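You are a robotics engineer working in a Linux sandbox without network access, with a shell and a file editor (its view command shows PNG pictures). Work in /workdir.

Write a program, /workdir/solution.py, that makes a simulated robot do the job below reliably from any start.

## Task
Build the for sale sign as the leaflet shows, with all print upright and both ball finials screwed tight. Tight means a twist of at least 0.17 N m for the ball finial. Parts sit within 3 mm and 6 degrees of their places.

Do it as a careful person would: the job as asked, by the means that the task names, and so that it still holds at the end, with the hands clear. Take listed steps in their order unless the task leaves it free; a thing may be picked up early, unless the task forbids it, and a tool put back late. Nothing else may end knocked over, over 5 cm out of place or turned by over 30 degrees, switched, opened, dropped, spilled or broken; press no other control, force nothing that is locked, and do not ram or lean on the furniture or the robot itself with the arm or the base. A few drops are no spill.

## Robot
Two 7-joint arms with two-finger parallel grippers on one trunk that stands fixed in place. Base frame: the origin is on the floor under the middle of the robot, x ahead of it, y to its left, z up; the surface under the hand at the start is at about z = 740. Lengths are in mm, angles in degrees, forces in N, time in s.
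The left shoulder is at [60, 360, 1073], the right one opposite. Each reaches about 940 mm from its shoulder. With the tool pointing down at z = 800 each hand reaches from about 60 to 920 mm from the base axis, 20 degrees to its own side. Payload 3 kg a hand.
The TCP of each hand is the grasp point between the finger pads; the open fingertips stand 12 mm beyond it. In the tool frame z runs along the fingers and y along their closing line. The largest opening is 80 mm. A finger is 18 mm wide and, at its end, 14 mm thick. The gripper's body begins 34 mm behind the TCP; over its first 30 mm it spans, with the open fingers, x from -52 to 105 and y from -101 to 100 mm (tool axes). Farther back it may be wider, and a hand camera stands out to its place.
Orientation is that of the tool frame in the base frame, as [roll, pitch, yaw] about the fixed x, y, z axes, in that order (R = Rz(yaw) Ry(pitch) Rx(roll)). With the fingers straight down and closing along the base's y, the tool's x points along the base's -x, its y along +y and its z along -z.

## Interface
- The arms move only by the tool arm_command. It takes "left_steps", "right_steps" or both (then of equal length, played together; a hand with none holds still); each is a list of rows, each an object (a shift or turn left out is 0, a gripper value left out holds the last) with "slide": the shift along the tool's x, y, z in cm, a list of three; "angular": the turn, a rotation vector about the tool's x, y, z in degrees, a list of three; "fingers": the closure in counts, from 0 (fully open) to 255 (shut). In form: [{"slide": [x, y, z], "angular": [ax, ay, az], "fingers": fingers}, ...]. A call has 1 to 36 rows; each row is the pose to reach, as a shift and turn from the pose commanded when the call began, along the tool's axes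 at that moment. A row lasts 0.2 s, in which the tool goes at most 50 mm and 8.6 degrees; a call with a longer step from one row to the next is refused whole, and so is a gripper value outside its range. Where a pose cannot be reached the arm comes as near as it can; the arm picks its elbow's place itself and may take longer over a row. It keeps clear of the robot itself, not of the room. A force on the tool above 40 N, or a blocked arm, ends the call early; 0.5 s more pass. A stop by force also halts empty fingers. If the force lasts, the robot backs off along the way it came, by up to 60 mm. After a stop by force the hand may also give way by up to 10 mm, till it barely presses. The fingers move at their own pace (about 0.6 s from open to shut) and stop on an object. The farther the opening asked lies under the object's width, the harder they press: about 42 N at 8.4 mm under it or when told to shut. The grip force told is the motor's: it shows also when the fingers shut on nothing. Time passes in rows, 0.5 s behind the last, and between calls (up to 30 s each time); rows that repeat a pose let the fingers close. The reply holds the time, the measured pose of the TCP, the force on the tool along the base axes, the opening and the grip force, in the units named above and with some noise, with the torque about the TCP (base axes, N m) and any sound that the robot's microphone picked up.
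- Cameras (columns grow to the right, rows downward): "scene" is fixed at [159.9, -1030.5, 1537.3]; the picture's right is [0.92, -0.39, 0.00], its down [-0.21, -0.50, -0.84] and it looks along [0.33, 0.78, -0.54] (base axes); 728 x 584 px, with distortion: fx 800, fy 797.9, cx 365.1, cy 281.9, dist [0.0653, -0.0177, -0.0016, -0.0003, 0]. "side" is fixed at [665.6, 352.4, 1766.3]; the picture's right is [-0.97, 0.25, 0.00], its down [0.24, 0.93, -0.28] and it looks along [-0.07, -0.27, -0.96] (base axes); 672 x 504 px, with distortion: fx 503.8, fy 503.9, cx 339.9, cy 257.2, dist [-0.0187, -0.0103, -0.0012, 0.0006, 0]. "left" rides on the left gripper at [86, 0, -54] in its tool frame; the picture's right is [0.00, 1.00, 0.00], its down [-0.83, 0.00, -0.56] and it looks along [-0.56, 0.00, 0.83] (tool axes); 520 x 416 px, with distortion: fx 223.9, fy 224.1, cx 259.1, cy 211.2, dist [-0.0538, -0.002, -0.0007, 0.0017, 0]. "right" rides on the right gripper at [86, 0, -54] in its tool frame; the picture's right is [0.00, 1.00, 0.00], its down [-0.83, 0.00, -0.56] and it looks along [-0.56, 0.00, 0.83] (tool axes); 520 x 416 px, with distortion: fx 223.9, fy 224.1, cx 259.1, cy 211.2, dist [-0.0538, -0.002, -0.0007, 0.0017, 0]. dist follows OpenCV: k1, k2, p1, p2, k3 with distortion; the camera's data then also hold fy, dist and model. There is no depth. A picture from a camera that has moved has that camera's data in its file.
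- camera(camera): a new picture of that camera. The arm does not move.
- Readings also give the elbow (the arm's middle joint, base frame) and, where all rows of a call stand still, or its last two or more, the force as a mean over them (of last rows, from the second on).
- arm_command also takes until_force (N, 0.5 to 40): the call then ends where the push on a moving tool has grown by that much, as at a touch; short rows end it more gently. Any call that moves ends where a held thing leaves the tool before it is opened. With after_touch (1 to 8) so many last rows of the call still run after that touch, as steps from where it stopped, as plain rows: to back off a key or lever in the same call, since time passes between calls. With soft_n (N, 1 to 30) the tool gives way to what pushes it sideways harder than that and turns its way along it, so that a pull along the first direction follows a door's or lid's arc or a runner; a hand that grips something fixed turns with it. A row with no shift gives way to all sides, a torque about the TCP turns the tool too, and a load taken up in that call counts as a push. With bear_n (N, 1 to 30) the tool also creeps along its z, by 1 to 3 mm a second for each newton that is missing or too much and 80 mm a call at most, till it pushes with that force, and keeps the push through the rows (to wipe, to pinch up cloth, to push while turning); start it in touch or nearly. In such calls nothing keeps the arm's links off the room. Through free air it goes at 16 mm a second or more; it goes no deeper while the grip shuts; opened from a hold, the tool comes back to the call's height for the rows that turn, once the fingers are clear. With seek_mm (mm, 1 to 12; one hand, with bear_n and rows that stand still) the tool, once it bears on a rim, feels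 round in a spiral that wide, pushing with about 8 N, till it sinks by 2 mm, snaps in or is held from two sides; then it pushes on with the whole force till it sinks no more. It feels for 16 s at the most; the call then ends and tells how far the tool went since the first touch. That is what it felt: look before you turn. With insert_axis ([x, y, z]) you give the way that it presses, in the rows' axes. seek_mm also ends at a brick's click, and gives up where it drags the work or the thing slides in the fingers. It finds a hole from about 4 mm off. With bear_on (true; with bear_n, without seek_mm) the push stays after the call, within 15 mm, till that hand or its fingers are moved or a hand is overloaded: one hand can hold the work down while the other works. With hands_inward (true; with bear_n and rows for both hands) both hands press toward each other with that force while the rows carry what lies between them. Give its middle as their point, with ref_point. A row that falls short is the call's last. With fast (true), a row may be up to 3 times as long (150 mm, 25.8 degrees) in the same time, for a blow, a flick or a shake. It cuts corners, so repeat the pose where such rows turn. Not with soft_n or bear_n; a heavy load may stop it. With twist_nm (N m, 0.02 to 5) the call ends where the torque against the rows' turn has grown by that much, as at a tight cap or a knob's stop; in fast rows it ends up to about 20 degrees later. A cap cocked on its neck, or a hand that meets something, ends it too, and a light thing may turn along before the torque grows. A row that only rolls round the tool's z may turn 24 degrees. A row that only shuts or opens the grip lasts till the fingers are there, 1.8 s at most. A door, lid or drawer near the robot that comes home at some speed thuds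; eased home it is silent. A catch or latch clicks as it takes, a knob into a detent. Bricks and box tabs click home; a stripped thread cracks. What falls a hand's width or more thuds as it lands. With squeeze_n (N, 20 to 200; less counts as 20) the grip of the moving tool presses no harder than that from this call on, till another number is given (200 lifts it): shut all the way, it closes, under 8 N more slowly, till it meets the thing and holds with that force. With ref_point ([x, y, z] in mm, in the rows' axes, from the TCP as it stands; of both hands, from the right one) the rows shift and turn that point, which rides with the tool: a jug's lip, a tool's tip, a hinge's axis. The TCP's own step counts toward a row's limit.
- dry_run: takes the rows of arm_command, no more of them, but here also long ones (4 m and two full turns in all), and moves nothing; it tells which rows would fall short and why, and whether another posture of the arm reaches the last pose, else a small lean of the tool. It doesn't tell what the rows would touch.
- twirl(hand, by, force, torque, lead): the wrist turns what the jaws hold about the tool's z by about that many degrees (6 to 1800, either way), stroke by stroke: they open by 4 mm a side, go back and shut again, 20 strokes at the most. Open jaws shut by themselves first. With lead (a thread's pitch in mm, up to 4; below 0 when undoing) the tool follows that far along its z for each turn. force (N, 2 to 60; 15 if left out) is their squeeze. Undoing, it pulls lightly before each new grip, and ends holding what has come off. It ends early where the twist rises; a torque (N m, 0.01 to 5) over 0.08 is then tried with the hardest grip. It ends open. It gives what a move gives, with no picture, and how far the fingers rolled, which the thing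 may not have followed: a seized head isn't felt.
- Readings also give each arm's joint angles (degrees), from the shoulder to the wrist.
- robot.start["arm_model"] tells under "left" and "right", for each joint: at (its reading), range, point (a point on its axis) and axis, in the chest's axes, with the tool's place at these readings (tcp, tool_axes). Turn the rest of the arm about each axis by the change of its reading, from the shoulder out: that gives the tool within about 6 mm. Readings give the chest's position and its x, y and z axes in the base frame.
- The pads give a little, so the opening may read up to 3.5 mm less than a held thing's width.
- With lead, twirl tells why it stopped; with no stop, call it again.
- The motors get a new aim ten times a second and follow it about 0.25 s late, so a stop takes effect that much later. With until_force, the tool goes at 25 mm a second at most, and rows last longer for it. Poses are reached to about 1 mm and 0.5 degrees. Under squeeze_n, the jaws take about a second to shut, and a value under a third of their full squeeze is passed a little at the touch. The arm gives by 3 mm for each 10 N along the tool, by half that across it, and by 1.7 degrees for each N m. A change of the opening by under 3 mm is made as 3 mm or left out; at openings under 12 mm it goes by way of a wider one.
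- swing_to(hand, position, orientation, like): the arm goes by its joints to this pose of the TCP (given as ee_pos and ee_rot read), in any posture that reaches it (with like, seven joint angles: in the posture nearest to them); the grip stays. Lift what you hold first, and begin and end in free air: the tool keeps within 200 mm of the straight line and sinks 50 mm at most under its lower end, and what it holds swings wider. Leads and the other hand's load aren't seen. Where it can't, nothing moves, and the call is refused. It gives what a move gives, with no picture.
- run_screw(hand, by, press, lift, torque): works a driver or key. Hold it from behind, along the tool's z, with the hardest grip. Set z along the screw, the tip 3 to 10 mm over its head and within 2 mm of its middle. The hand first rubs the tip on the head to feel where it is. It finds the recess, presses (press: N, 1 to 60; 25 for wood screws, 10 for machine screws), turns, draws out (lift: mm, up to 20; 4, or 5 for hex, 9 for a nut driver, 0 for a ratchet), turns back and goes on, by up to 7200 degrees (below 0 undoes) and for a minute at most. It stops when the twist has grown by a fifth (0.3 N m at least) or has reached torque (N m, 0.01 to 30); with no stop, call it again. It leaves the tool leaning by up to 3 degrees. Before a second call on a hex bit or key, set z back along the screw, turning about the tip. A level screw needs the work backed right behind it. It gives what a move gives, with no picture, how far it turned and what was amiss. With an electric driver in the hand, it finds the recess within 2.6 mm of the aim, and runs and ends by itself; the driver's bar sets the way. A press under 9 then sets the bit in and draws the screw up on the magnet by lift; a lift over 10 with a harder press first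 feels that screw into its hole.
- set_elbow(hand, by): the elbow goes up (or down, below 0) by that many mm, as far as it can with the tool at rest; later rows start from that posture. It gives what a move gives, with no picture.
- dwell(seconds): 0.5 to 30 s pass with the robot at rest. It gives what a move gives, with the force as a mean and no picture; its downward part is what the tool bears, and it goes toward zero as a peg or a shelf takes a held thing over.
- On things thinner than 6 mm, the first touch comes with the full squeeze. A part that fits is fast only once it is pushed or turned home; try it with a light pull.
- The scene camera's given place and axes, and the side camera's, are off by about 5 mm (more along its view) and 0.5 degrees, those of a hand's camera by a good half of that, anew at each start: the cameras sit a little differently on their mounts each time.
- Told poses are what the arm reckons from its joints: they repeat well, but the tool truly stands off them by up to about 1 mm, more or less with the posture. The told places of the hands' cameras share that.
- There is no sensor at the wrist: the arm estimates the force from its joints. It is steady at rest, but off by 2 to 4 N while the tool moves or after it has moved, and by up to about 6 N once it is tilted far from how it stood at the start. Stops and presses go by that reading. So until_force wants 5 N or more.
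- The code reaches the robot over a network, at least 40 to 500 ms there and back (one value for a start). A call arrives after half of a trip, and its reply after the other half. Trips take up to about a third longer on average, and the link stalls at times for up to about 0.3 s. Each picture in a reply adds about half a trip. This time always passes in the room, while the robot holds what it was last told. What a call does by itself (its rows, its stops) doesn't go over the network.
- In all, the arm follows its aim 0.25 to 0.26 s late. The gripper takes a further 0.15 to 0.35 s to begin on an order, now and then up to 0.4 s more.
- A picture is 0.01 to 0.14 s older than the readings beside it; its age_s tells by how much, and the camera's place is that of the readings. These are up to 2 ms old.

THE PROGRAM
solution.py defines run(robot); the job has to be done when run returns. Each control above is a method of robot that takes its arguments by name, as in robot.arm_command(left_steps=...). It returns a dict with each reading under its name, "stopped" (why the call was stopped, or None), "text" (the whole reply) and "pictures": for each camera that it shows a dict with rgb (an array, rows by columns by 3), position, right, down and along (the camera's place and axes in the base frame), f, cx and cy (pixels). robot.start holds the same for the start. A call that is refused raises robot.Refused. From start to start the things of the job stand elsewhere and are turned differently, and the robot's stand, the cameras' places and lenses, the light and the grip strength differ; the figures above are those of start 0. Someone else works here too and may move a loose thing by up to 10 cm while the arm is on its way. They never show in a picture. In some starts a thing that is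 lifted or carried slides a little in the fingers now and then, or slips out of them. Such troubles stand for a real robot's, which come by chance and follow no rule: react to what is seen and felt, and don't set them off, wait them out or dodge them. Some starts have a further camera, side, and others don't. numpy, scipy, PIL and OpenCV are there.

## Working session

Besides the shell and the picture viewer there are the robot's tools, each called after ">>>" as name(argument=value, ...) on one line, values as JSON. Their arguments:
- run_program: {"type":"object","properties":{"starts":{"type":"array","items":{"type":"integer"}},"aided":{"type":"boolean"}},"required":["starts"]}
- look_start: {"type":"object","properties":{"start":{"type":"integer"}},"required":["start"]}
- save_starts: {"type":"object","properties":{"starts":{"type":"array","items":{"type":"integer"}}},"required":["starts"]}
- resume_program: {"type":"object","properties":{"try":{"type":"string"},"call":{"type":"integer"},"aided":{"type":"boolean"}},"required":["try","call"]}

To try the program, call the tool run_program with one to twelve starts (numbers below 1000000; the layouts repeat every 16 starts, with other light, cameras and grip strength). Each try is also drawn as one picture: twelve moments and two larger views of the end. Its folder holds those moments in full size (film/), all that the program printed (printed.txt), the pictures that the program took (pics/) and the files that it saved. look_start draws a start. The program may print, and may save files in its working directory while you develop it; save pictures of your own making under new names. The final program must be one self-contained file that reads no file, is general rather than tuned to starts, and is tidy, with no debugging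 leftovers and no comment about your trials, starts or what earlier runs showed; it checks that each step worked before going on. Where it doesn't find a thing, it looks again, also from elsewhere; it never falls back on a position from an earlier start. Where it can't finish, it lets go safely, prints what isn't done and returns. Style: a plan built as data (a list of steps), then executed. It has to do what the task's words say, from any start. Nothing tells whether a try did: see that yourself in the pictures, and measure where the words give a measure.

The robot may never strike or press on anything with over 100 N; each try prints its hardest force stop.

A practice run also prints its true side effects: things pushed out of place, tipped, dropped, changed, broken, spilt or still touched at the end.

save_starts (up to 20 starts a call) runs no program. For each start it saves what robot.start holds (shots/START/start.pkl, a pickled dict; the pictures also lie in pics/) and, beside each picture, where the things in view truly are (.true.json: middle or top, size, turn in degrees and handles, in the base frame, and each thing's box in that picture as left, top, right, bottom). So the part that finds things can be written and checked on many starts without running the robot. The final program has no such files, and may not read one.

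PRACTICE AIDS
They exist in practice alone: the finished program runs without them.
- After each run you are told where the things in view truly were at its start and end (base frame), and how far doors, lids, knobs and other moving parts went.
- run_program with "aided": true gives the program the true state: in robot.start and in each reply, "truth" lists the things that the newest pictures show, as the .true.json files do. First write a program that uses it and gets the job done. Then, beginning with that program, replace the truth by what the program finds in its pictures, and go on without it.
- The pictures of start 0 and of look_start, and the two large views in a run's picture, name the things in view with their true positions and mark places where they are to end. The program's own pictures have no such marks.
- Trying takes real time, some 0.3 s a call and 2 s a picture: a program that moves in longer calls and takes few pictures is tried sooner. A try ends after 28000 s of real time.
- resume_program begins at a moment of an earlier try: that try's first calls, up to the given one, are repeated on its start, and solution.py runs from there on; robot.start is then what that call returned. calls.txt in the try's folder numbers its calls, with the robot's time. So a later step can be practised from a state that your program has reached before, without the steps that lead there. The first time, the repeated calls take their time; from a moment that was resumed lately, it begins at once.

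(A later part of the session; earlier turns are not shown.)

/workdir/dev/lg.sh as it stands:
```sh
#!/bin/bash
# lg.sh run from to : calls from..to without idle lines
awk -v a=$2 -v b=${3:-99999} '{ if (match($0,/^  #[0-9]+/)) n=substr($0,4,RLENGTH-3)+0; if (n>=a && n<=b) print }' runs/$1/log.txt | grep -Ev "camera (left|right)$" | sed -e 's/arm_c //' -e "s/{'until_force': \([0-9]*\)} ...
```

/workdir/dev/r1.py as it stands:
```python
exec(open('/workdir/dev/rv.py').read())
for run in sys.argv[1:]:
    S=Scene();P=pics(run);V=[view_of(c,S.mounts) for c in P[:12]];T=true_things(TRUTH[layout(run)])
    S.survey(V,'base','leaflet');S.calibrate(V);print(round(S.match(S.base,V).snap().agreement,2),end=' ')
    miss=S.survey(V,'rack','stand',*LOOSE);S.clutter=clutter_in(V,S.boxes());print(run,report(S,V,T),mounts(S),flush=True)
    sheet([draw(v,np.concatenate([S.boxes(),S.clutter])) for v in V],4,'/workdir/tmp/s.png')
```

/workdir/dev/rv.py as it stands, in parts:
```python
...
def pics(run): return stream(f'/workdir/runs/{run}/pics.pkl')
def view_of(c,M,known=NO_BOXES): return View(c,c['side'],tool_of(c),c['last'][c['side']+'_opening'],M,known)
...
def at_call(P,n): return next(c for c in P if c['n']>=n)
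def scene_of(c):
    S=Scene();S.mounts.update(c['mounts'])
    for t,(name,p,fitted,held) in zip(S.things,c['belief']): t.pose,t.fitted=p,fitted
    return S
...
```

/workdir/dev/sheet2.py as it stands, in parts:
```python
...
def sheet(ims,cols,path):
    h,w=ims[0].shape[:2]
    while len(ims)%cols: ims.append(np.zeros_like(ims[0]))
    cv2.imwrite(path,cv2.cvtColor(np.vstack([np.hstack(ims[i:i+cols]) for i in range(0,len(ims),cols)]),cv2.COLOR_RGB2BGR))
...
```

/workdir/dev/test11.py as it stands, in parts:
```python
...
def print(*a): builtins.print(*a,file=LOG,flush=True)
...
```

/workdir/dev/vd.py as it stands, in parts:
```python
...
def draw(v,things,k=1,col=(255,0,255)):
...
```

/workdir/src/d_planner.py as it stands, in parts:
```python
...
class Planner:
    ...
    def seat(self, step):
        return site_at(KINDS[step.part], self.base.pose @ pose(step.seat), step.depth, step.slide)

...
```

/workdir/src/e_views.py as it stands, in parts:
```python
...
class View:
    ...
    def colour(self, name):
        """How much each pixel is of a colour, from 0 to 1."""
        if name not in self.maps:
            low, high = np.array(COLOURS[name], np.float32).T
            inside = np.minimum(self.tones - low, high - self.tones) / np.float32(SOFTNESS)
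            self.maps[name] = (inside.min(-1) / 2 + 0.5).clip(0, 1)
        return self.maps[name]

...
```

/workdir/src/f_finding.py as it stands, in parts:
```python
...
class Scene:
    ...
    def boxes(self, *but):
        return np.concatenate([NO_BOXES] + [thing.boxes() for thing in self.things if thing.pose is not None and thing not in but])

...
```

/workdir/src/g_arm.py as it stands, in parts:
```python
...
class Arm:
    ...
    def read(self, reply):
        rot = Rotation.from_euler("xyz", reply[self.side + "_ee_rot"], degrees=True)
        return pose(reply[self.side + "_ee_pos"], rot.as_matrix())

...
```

View /workdir/tmp/s.png

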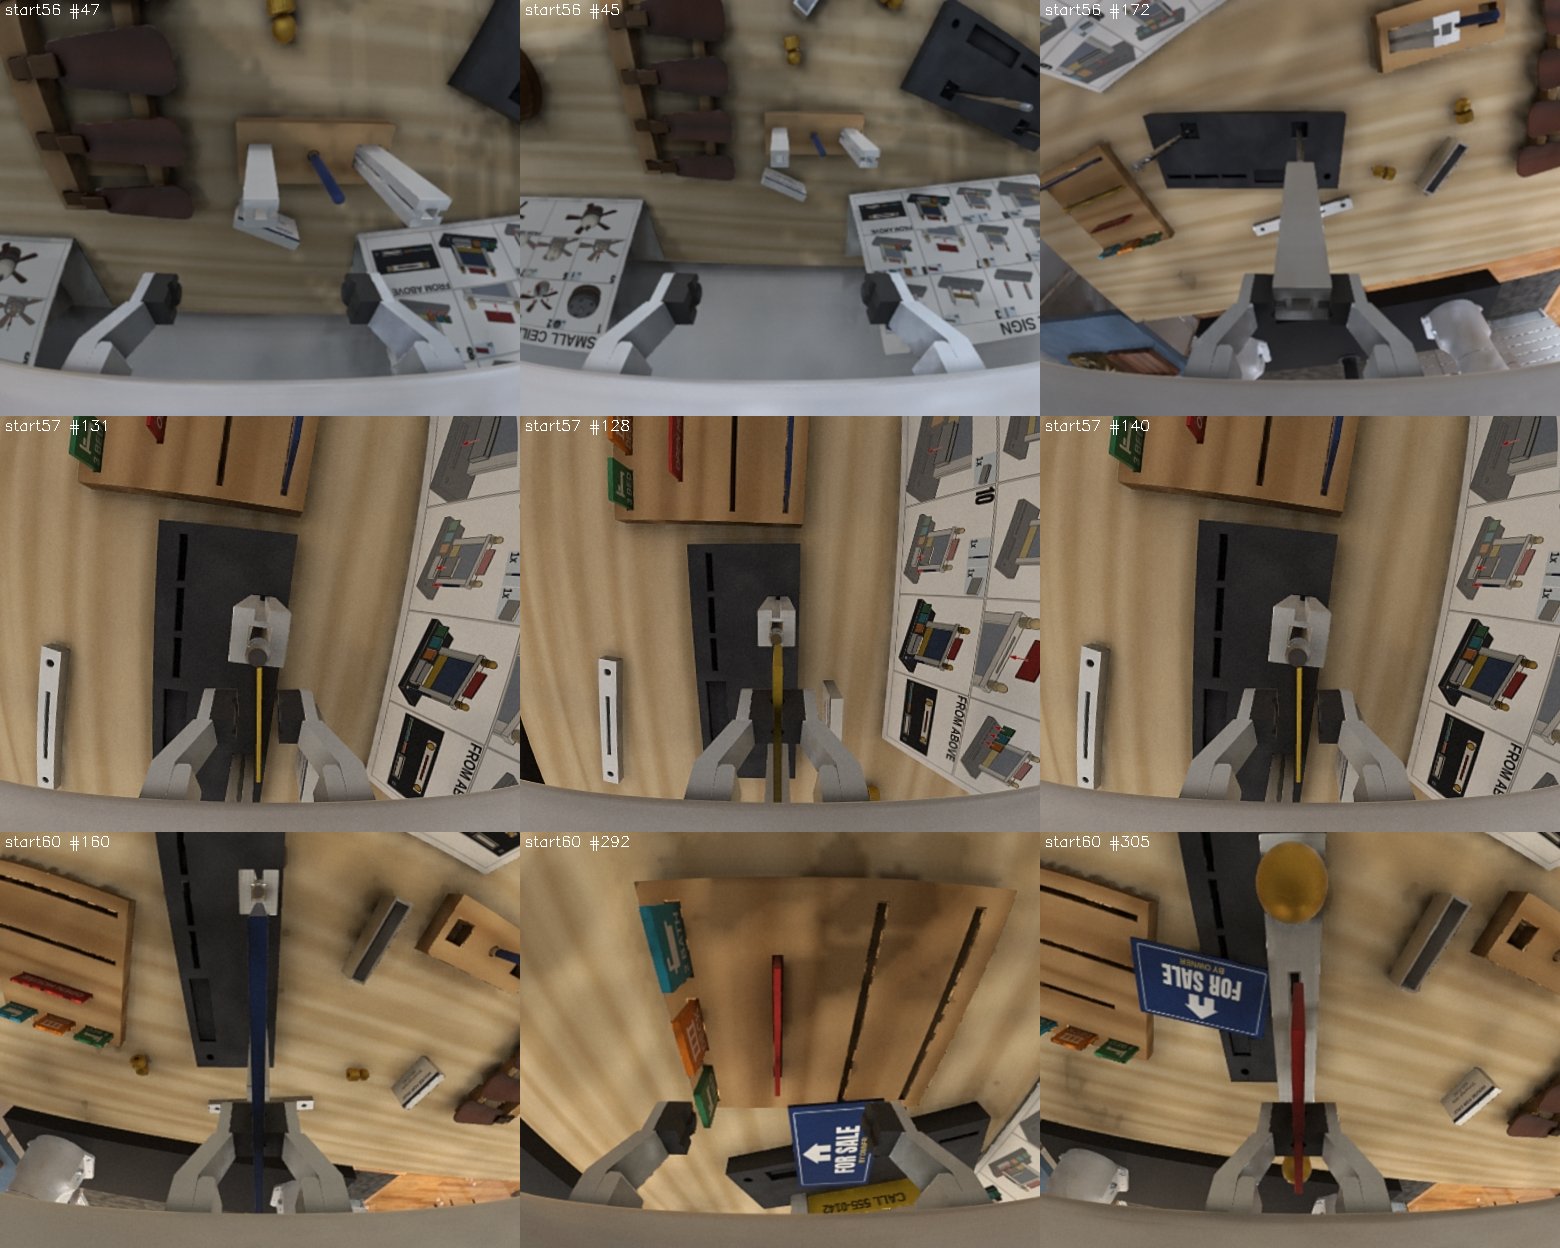

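```bash
cd /workdir
cat > /tmp/a.py <<'E'
exec(open('/workdir/dev/rv.py').read())
P=pics('014_start56');c=at_call(P,47);S=scene_of(c);v=view_of(c,S.mounts,S.boxes())
print(v.table_tone.round(2))
np.set_printoptions(precision=2)
for p in [(260,170),(260,195),(260,207),(400,180),(265,230),(225,170),(290,170),(300,230),(390,260),(490,30),(328,180)]: print(p,v.tones[p[1],p[0]],c['rgb'][p[1],p[0]])
im=draw(v,S.boxes())
sheet([cv2.resize(x[100:280,200:470],None,fx=2,fy=2) for x in [im,np.dstack([v.colour('white')*255]*3).astype(np.uint8)]],2,'/workdir/tmp/s.png')
E
python3 /tmp/a.py
```

```text
[ 0.1 -0.2  4.4]
(260, 170) [-0.1   0.04  0.7 ] [154 154 156]
(260, 195) [-0.11  0.04  0.7 ] [152 154 155]
(260, 207) [-0.12  0.11  0.49] [119 122 126]
(400, 180) [-0.11  0.04  0.72] [157 159 161]
(265, 230) [-0.14  0.15  0.27] [ 96 100 103]
(225, 170) [ 0.01 -0.03 -0.14] [72 64 51]
(290, 170) [ 0.08 -0.12 -0.14] [78 64 46]
(300, 230) [-0.01 -0.02 -0.14] [71 64 51]
(390, 260) [-0.13  0.27 -0.93] [22 23 26]
(490, 30) [-0.12  0.24 -0.64] [32 33 36]
(328, 180) [-0.34  0.66 -0.52] [26 36 63]
```

View /workdir/tmp/s.png

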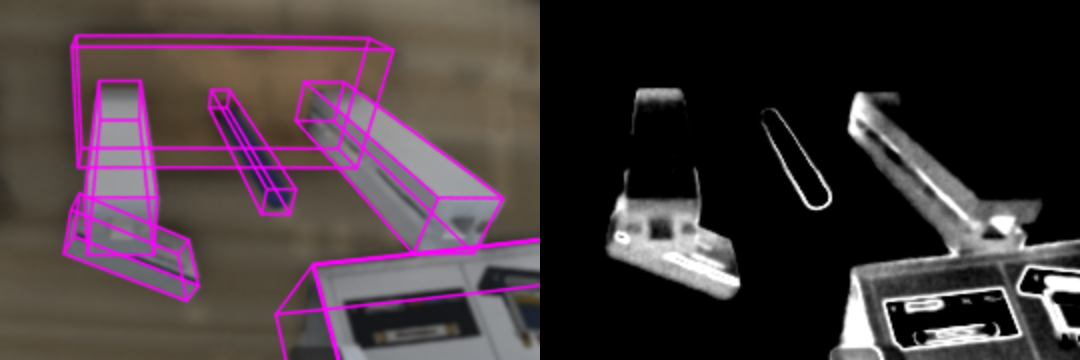

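```bash
cd /workdir; ls; wc -l src/*.py dev/*.py dev/*.sh
```

```text
__pycache__
dev
pics
runs
shots
solution.py
src
start0
tmp
    99 src/a_head.py
    74 src/b_kin.py
   198 src/c_parts.py
   430 src/d_planner.py
    91 src/e_views.py
   306 src/f_finding.py
    90 src/g_arm.py
   393 src/h_builder.py
    28 dev/c1.py
    11 dev/c2.py
    19 dev/c3.py
     9 dev/c4.py
    20 dev/f1.py
    29 dev/f2.py
    14 dev/f3.py
    10 dev/f4.py
    21 dev/geo.py
    44 dev/hook.py
    22 dev/ld.py
    38 dev/lib0.py
   195 dev/lib1.py
   223 dev/lib2.py
    39 dev/m1.py
    39 dev/m2.py
    17 dev/m3.py
    12 dev/m4.py
    15 dev/m5.py
     8 dev/m6.py
    30 dev/meas.py
    41 dev/p1.py
    13 dev/p2.py
    13 dev/p3.py
     6 dev/r1.py
    12 dev/reach.py
    26 dev/rv.py
    12 dev/sheet.py
     8 dev/sheet2.py
    10 dev/t12.py
   279 dev/test11.py
    11 dev/tk.py
    22 dev/topview.py
     7 dev/truth.py
    12 dev/v1.py
    25 dev/vd.py
     3 dev/build.sh
     3 dev/lg.sh
  3027 total
```

```bash
cd /workdir; cat src/a_head.py src/b_kin.py src/c_parts.py
```

```text
"""Builds the for sale sign of the leaflet with two arms and their hand cameras.

Lengths are in mm and angles in degrees. A pose is a 4 x 4 matrix.
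"""
import copy
import functools
import itertools
from collections import namedtuple

import cv2
import numpy as np
from scipy import ndimage
from scipy.spatial.transform import Rotation

UP = np.array([0.0, 0.0, 1.0])
TABLE = 740.0


class Trouble(Exception):
    """A step did not work out."""


class Lost(Trouble):
    """The work cannot go on."""


# ---------------------------------------------------------------- poses

def turn(axis, angle):
    """Rotation matrices about x, y or z for an angle or an array of angles."""
    angle = np.radians(angle)
    k = "xyz".index(axis)
    i, j = (k + 1) % 3, (k + 2) % 3
    rot = np.zeros(np.shape(angle) + (3, 3))
    rot[..., k, k] = 1
    rot[..., i, i] = rot[..., j, j] = np.cos(angle)
    rot[..., j, i] = np.sin(angle)
    rot[..., i, j] = -np.sin(angle)
    return rot


def pose(at=(0, 0, 0), rot=np.eye(3)):
    at = np.asarray(at, float)
    out = np.zeros(np.broadcast_shapes(at.shape[:-1], rot.shape[:-2]) + (4, 4))
    out[..., :3, :3], out[..., :3, 3], out[..., 3, 3] = rot, at, 1
    return out


def flat(x, y, z, yaw=0.0):
    return pose((x, y, z), turn("z", yaw))


def moved(frame, shift):
    return pose(shift) @ frame


def carry(frame, points):
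    return np.asarray(points, float) @ frame[:3, :3].T + frame[:3, 3]


def rotvec(rot):
    return Rotation.from_matrix(rot).as_rotvec(degrees=True)


def spun(vector):
    return Rotation.from_rotvec(vector, degrees=True).as_matrix()


def yaw_of(frame):
    return np.degrees(np.arctan2(frame[1, 0], frame[0, 0]))


def wrapped(angle):
    return (angle + 180.0) % 360.0 - 180.0


def unit(vector):
    return vector / np.maximum(np.linalg.norm(vector, axis=-1, keepdims=True), 1e-9)


def between(a, b, part):
    """The pose that lies this part of the way from a to b."""
    rot = a[:3, :3] @ spun(part * rotvec(a[:3, :3].T @ b[:3, :3]))
    return pose(a[:3, 3] + part * (b[:3, 3] - a[:3, 3]), rot)


def apart(a, b):
    """Distance and angle between two poses."""
    return np.linalg.norm(a[:3, 3] - b[:3, 3]), np.linalg.norm(rotvec(a[:3, :3].T @ b[:3, :3]))


def pointing(yaw, lean=0.0):
    """Tool pointing down, camera looking along yaw, the fingers leaning that way by lean."""
    return turn("z", yaw) @ turn("y", 180.0 - np.asarray(lean, float))


inv = np.linalg.inv


# ---------------------------------------------------------------- kinematics

UPPER_ARM = np.array([82.5, 0.0, 316.0])
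FOREARM = np.array([-82.5, 0.0, 384.0])
WRIST = np.array([-88.0, 0.0, 207.1])
STRAIGHT_ELBOW = 26.76


class Chain:
    """Forward and closed-form inverse kinematics of one arm, in its joint readings."""

    def __init__(self, start, side):
        model = start["arm_model"][side]
        self.shoulder = np.array(start["chest position"]) + model["point"][0]
        way = np.sign(model["axis"][0][2])
        self.sign = np.array([way, 1, way, 1, way, 1, way])
        self.low, self.high = np.array(model["range"], float).T

    def frames(self, joints):
        """Poses of the elbow, the forearm's end, the wrist and the tool."""
        q = np.moveaxis(np.asarray(joints) * self.sign, -1, 0)
        upper = turn("z", q[0]) @ turn("y", q[1]) @ turn("z", q[2])
        lower = upper @ turn("y", q[3])
        fore = lower @ turn("z", q[4])
        wrist = fore @ turn("y", q[5])
        elbow_at = self.shoulder + upper @ UPPER_ARM
        wrist_at = elbow_at + lower @ FOREARM
        tool = pose(wrist_at + wrist @ WRIST, wrist @ turn("z", q[6]))
        return pose(elbow_at, lower), pose(wrist_at, fore), pose(wrist_at, wrist), tool

    def slack(self, tools):
        """How many mm of stretch the arm has to spare at these tool poses."""
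        way = tools[..., :3, 3] - WRIST[2] * tools[..., :3, 2] - self.shoulder
        along = (way * tools[..., :3, 2]).sum(-1)
        across = np.sqrt(np.maximum((way * way).sum(-1) - along ** 2, 0)) + WRIST[0]
        return np.linalg.norm(UPPER_ARM) + np.linalg.norm(FOREARM) - np.hypot(along, across)

    def solve(self, tools, near=None):
        """The easiest posture for each tool pose and its strain (inf where there is none)."""
        rolls = np.arange(self.low[6] + 4, self.high[6] - 3, 3.0)
        back = turn("z", -rolls * self.sign[6])
        offset = np.einsum("nij,kj->nki", tools[:, :3, :3], back @ WRIST)
        way = tools[:, None, :3, 3] - offset - self.shoulder
        a, b = np.linalg.norm(UPPER_ARM), np.linalg.norm(FOREARM)
        bend = ((way * way).sum(-1) - a * a - b * b) / (2 * a * b)
        n, k = np.nonzero(abs(bend) < 1)
        q4 = STRAIGHT_ELBOW + np.degrees(np.arccos(bend[n, k]))
        wrist = tools[n, :3, :3] @ back[k]
        seen = np.einsum("nji,nj->ni", wrist, way[n, k])
        span = turn("y", -q4) @ UPPER_ARM + FOREARM
        ok = abs(seen[:, 1]) < abs(span[:, 0])
        n, k, q4, wrist, seen, span = (np.concatenate([v[ok]] * 2) for v in (n, k, q4, wrist, seen, span))
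        q5 = np.degrees(np.arcsin(-seen[:, 1] / span[:, 0]))
        q5[len(n) // 2:] = wrapped(180 - q5[len(n) // 2:])
        q6 = np.arctan2(span[:, 0] * np.cos(np.radians(q5)), span[:, 2]) - np.arctan2(seen[:, 0], seen[:, 2])
        q6 = wrapped(np.degrees(q6) - 70) + 70
        upper = wrist @ turn("y", -q6) @ turn("z", -q5) @ turn("y", -q4)
        lean = np.where(upper[:, 0, 2] < 0, -1.0, 1.0)
        q1 = np.degrees(np.arctan2(lean * upper[:, 1, 2], lean * upper[:, 0, 2]))
        q2 = lean * np.degrees(np.arccos(np.clip(upper[:, 2, 2], -1, 1)))
        q3 = np.degrees(np.arctan2(lean * upper[:, 2, 1], -lean * upper[:, 2, 0]))
        q = np.stack([q1, q2, q3, q4, q5, q6, rolls[k] * self.sign[6]], -1) * self.sign
        room = np.minimum(q - self.low, self.high - q)
        swivel = np.degrees(np.arcsin(np.clip(upper[:, 2, 1], -1, 1)))
        strain = (swivel / 35) ** 2 + (q3 / 90) ** 2 + (q5 / 110) ** 2 + (np.maximum(0, 28 - room) ** 2).sum(1) / 150
        strain += (np.maximum(0, 50 - q4) / 12) ** 2
        strain[room.min(1) < 4] = np.inf
        rank = strain if near is None else strain * 0.2 + (((q - near[n]) / 15) ** 2).sum(1)
        order = np.argsort(-rank)
        joints, strains = np.zeros((len(tools), 7)), np.full(len(tools), np.inf)
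        joints[n[order]], strains[n[order]] = q[order], strain[order]
        return joints, strains


# ---------------------------------------------------------------- boxes
# A box is a pose whose three axes are scaled to its half sizes.

CORNERS = np.array(list(itertools.product((-1.0, 1.0), repeat=3)))


def box(x, y, z):
    low, high = np.array([x, y, z], float).T
    return pose((low + high) / 2, np.diag((high - low) / 2))


def block(size, x=0.0, y=0.0):
    return pose((x, y, size[2] / 2), np.diag(size) / 2)


def bounds(boxes):
    half = abs(boxes[..., :3, :3]).sum(-1)
    return boxes[..., :3, 3] - half, boxes[..., :3, 3] + half


def clearance(groups, obstacles, enough=10.0):
    """The least gap between each group of boxes and the obstacles, counted up to enough."""
    movers = groups.reshape(-1, 4, 4)
    (low, high), (floor, ceiling) = bounds(movers), bounds(obstacles)
    near = np.ones((len(movers), len(obstacles)), bool)
    for k in range(3):
        near &= (low[:, None, k] < ceiling[:, k] + enough) & (high[:, None, k] > floor[:, k] - enough)
    i, j = np.nonzero(near)
    a, b = movers[i, :3], obstacles[j, :3]
    edges_a, edges_b = a[..., :3].swapaxes(1, 2), b[..., :3].swapaxes(1, 2)
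    crossed = np.cross(edges_a[:, :, None], edges_b[:, None]).reshape(-1, 9, 3)
    axes = unit(np.concatenate([edges_a, edges_b, crossed], 1))
    spans = abs(axes @ np.concatenate([a[..., :3], b[..., :3], b[..., 3:] - a[..., 3:]], 2))
    least = np.full(len(groups), enough)
    np.minimum.at(least, i // groups.shape[1], (spans[..., 6] - spans[..., :6].sum(-1)).max(1))
    return least


TABLE_TOP = box((200, 1400), (-1500, 1500), (TABLE - 300, TABLE))

# The gripper's body, its camera and the last link in the tool frame, with a margin.
HAND = np.array([
    box((-23, 23), (-104, 104), (-56, -32)),
    box((-33, 33), (-107, 107), (-126, -56)),
    box((-54, -20), (-20, 20), (-87, -42)),
    pose((93.5, 0, -65), turn("y", -34)) @ box((-15, 15), (-15, 15), (-15, 15)),
    pose((56, 0, -83), turn("y", -20)) @ box((-32, 32), (-7, 7), (-7, 7)),
    box((-26, 26), (-94, 94), (-155, -126)),
    box((-47, 47), (-26, 26), (-185, -107)),
    box((-36, 36), (-47, 47), (-185, -107)),
])
FINGER = np.array([box((-9, 9), (0, 14), (-5, 12)), box((-10, 10), (0, 21), (-13, -5)), box((-11, 11), (0, 27), (-34, -13))])

# The wrist and the forearm of the right arm as balls: x, y, z and radius.
WRIST_BALLS = np.array([(0, -20, 0, 52), (0, 20, 0, 52), (-44, 0, -5, 56), (-88, 0, 15, 50), (-88, 0, -45, 52)], float)
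FOREARM_BALLS = np.array([(0, 55, 0, 54), (0, 85, 0, 50), (0, 78, -45, 46), (0, 72, -90, 42), (0, 68, -135, 42),
                          (0, 45, -180, 52), (0, 15, -220, 62), (0, 0, -270, 62), (0, 0, -330, 62)], float)


def hand_boxes(opening):
    """The hand with its fingers at one opening or at each of an array of openings."""
    shift = np.multiply.outer(opening, (0, 0.5, 0))
    finger = pose(shift)[..., None, :, :] @ FINGER
    body = np.broadcast_to(HAND, np.shape(opening) + HAND.shape)
    return np.concatenate([finger, flat(0, 0, 0, 180) @ finger, body], -3)


def link_balls(chain, joints):
    """The forearm and the wrist in each of an array of postures: the balls' middles and their radii."""
    _, fore, wrist, _ = chain.frames(joints)
    middles = [(balls[:, :3] * (1, chain.sign[0], 1)) @ link[:, :3, :3].swapaxes(1, 2) + link[:, None, :3, 3]
               for link, balls in ((fore, FOREARM_BALLS), (wrist, WRIST_BALLS))]
    return np.concatenate(middles, 1), np.r_[FOREARM_BALLS[:, 3], WRIST_BALLS[:, 3]]


def link_clearance(chain, joints, obstacles, enough=30.0):
    middles, radii = link_balls(chain, joints)
    tall = obstacles[bounds(obstacles)[1][:, 2] > (middles[..., 2] - radii).min(initial=np.inf) - enough]
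    half = np.linalg.norm(tall[:, :3, :3], axis=1)
    local = np.einsum("nbki,kij->nbkj", middles[:, :, None] - tall[:, :3, 3], tall[:, :3, :3] / half[:, None])
    gaps = np.linalg.norm(np.maximum(abs(local) - half, 0), axis=-1) - radii[:, None]
    return gaps.min((1, 2), initial=enough)


# ---------------------------------------------------------------- the things

def ring(diameter, z, x=0.0, y=0.0, corners=16):
    angle = (np.arange(corners) + 0.5) * 2 * np.pi / corners
    return np.c_[x + diameter / 2 * np.cos(angle), y + diameter / 2 * np.sin(angle), np.full(corners, z)]


def frame(length, width, z, x=0.0, y=0.0):
    return np.array([(x + i * length / 2, y + j * width / 2, z) for i, j in ((-1, -1), (1, -1), (1, 1), (-1, 1))])


def ball(diameter, z):
    return np.vstack([ring(diameter * np.cos(a), z + diameter / 2 * np.sin(a)) for a in np.radians(np.arange(-80, 81, 20))])


class Kind:
    """A kind of thing, upright with its origin in the middle of its foot.

    turns: in how many turns about its z it is the same. pinch: the axes that the fingers may close along.
    solids: its convex pieces as corner points. marks: the rims of its holes. neck: how far up it is gripped.
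    stands: whether it can be left standing on the bare table.
    """

    def __init__(self, size, colour, turns=2, pinch="y", solids=None, marks=(), extra=(), neck=None, stands=True):
        self.size, self.colour, self.marks = np.array(size, float), colour, marks
        self.round = turns > 4
        self.turns = pose(rot=turn("z", np.arange(turns) * 360 / turns))
        self.boxes = np.array([block(size), *extra])
        self.solids = solids or [carry(self.boxes[0], CORNERS)]
        self.pinch, self.neck, self.stands = pinch, neck or size[2], stands

    def resting(self, rot, x=0.0, y=0.0, z=TABLE):
        """The pose in which it lies on a surface at height z, turned by rot, with its middle over x, y."""
        low, high = bounds(pose(rot=rot) @ self.boxes[0])
        return pose((x - (low[0] + high[0]) / 2, y - (low[1] + high[1]) / 2, z - low[2]), rot)


RODS = (-88, 88)
TILE_SLOTS = {"green tile": -128, "teal tile": -78, "orange tile": -28}
KINDS = {
    "base": Kind((320, 130, 24), "black", turns=1,
                 marks=[frame(42.6, 6.6, 24, x, -40) for x in TILE_SLOTS.values()]
                 + [frame(25.2, 25.2, 24, x, 40) for x in RODS]
                 + [frame(100.4, 24.9, 24, 58, -40), ring(11.6, 24, 138, -40, 8)],
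                 extra=[block((8, 8, 174), x, 40) for x in RODS]),
    "rack": Kind((185, 220, 20), "wood"),
    "stand": Kind((170, 70, 28), "wood"),
    "leaflet": Kind((420, 2, 297), "white", extra=[box((-210, 210), (-145, -1), (0, 297))]),
    "post": Kind((24, 24, 133), "white", pinch="xy"),
    "strip": Kind((160, 4, 32), "yellow"),
    "panel": Kind((160, 4, 92), "navy", stands=False),
    "rail": Kind((212, 26, 14), "white", marks=[frame(101, 5, 14)] + [ring(9.2, 14, x, 0, 8) for x in RODS]),
    "finial": Kind((24, 24, 39), "gold", turns=24, pinch="yz", neck=22,
                   solids=[np.vstack([ring(24, 0), ring(24, 17)]), ball(23, 27.5)]),
    "plate": Kind((100, 4, 38), "red"),
    "green tile": Kind((42, 6, 46), "green", pinch="xy"),
    "teal tile": Kind((42, 6, 46), "teal", pinch="xy"),
    "orange tile": Kind((42, 6, 46), "orange", pinch="xy"),
    "holder": Kind((99, 24, 34), "grey", solids=[frame(99, 24, 34)], marks=[frame(93, 18, 34)]),
    "pack": Kind((89, 15, 51), "white"),
    "pen": Kind((11, 11, 120), "navy", turns=24, stands=False, solids=[np.vstack([ring(11, 0), ring(11, 120)])]),
}

LEAFLET_LEAN = 29.0

# Where things are kept: the holder and the height of their foot in it; and the places that each holder has.
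KEPT = {"post": ("stand", 10), "pen": ("stand", 6),
        **{name: ("rack", 6) for name in ("strip", "panel", "plate", *TILE_SLOTS)}}
PLACES = {"stand": [(-60, 0), (0, 0), (60, 0)],
          "rack": [(0, -30), (0, 30)] + [(x, y) for x in (-60, 0, 60) for y in (-90, 90)]}


class Thing:
    """One thing on the table. Its pose is None while it is not known where it is."""

    def __init__(self, name, at=None, depth=0.0):
        self.name, self.kind, self.pose = name, KINDS[name], at
        self.holder, self.depth = None, depth       # what it is kept in, and how deep
        self.fitted = False

    def boxes(self):
        return self.pose @ self.kind.boxes

    def middle(self):
        return self.boxes()[0, :3, 3]


# ---------------------------------------------------------------- the plan

# Fit: a part goes down into its seat (base frame of the sign), the last `depth` mm of the way guided.
# Where the hand cannot follow it all the way, it may slide the last `slide` mm by itself.
Fit = namedtuple("Fit", "part seat depth slide", defaults=[0])
Screw = namedtuple("Screw", "part seat")

PLAN = [
    Fit("post", (88, 40, 16), 158),
    Fit("post", (-88, 40, 16), 158),
    Fit("strip", (0, 40, 24), 125, slide=60),
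    Fit("panel", (0, 40, 56), 93, slide=24),
    Fit("rail", (0, 40, 149), 25),
    Fit("finial", (88, 40, 170.5), 3.5),
    Screw("finial", (88, 40, 163)),
    Fit("finial", (-88, 40, 170.5), 3.5),
    Screw("finial", (-88, 40, 163)),
    Fit("plate", (0, 40, 155), 8),
    Fit("orange tile", (TILE_SLOTS["orange tile"], -40, 12), 12, slide=8),
    Fit("teal tile", (TILE_SLOTS["teal tile"], -40, 12), 12, slide=8),
    Fit("green tile", (TILE_SLOTS["green tile"], -40, 12), 12, slide=8),
    Fit("holder", (58, -40, 14), 10),
    Fit("pack", (58, -40, 17), 31),
    Fit("pen", (138, -40, 4), 20),
]
```

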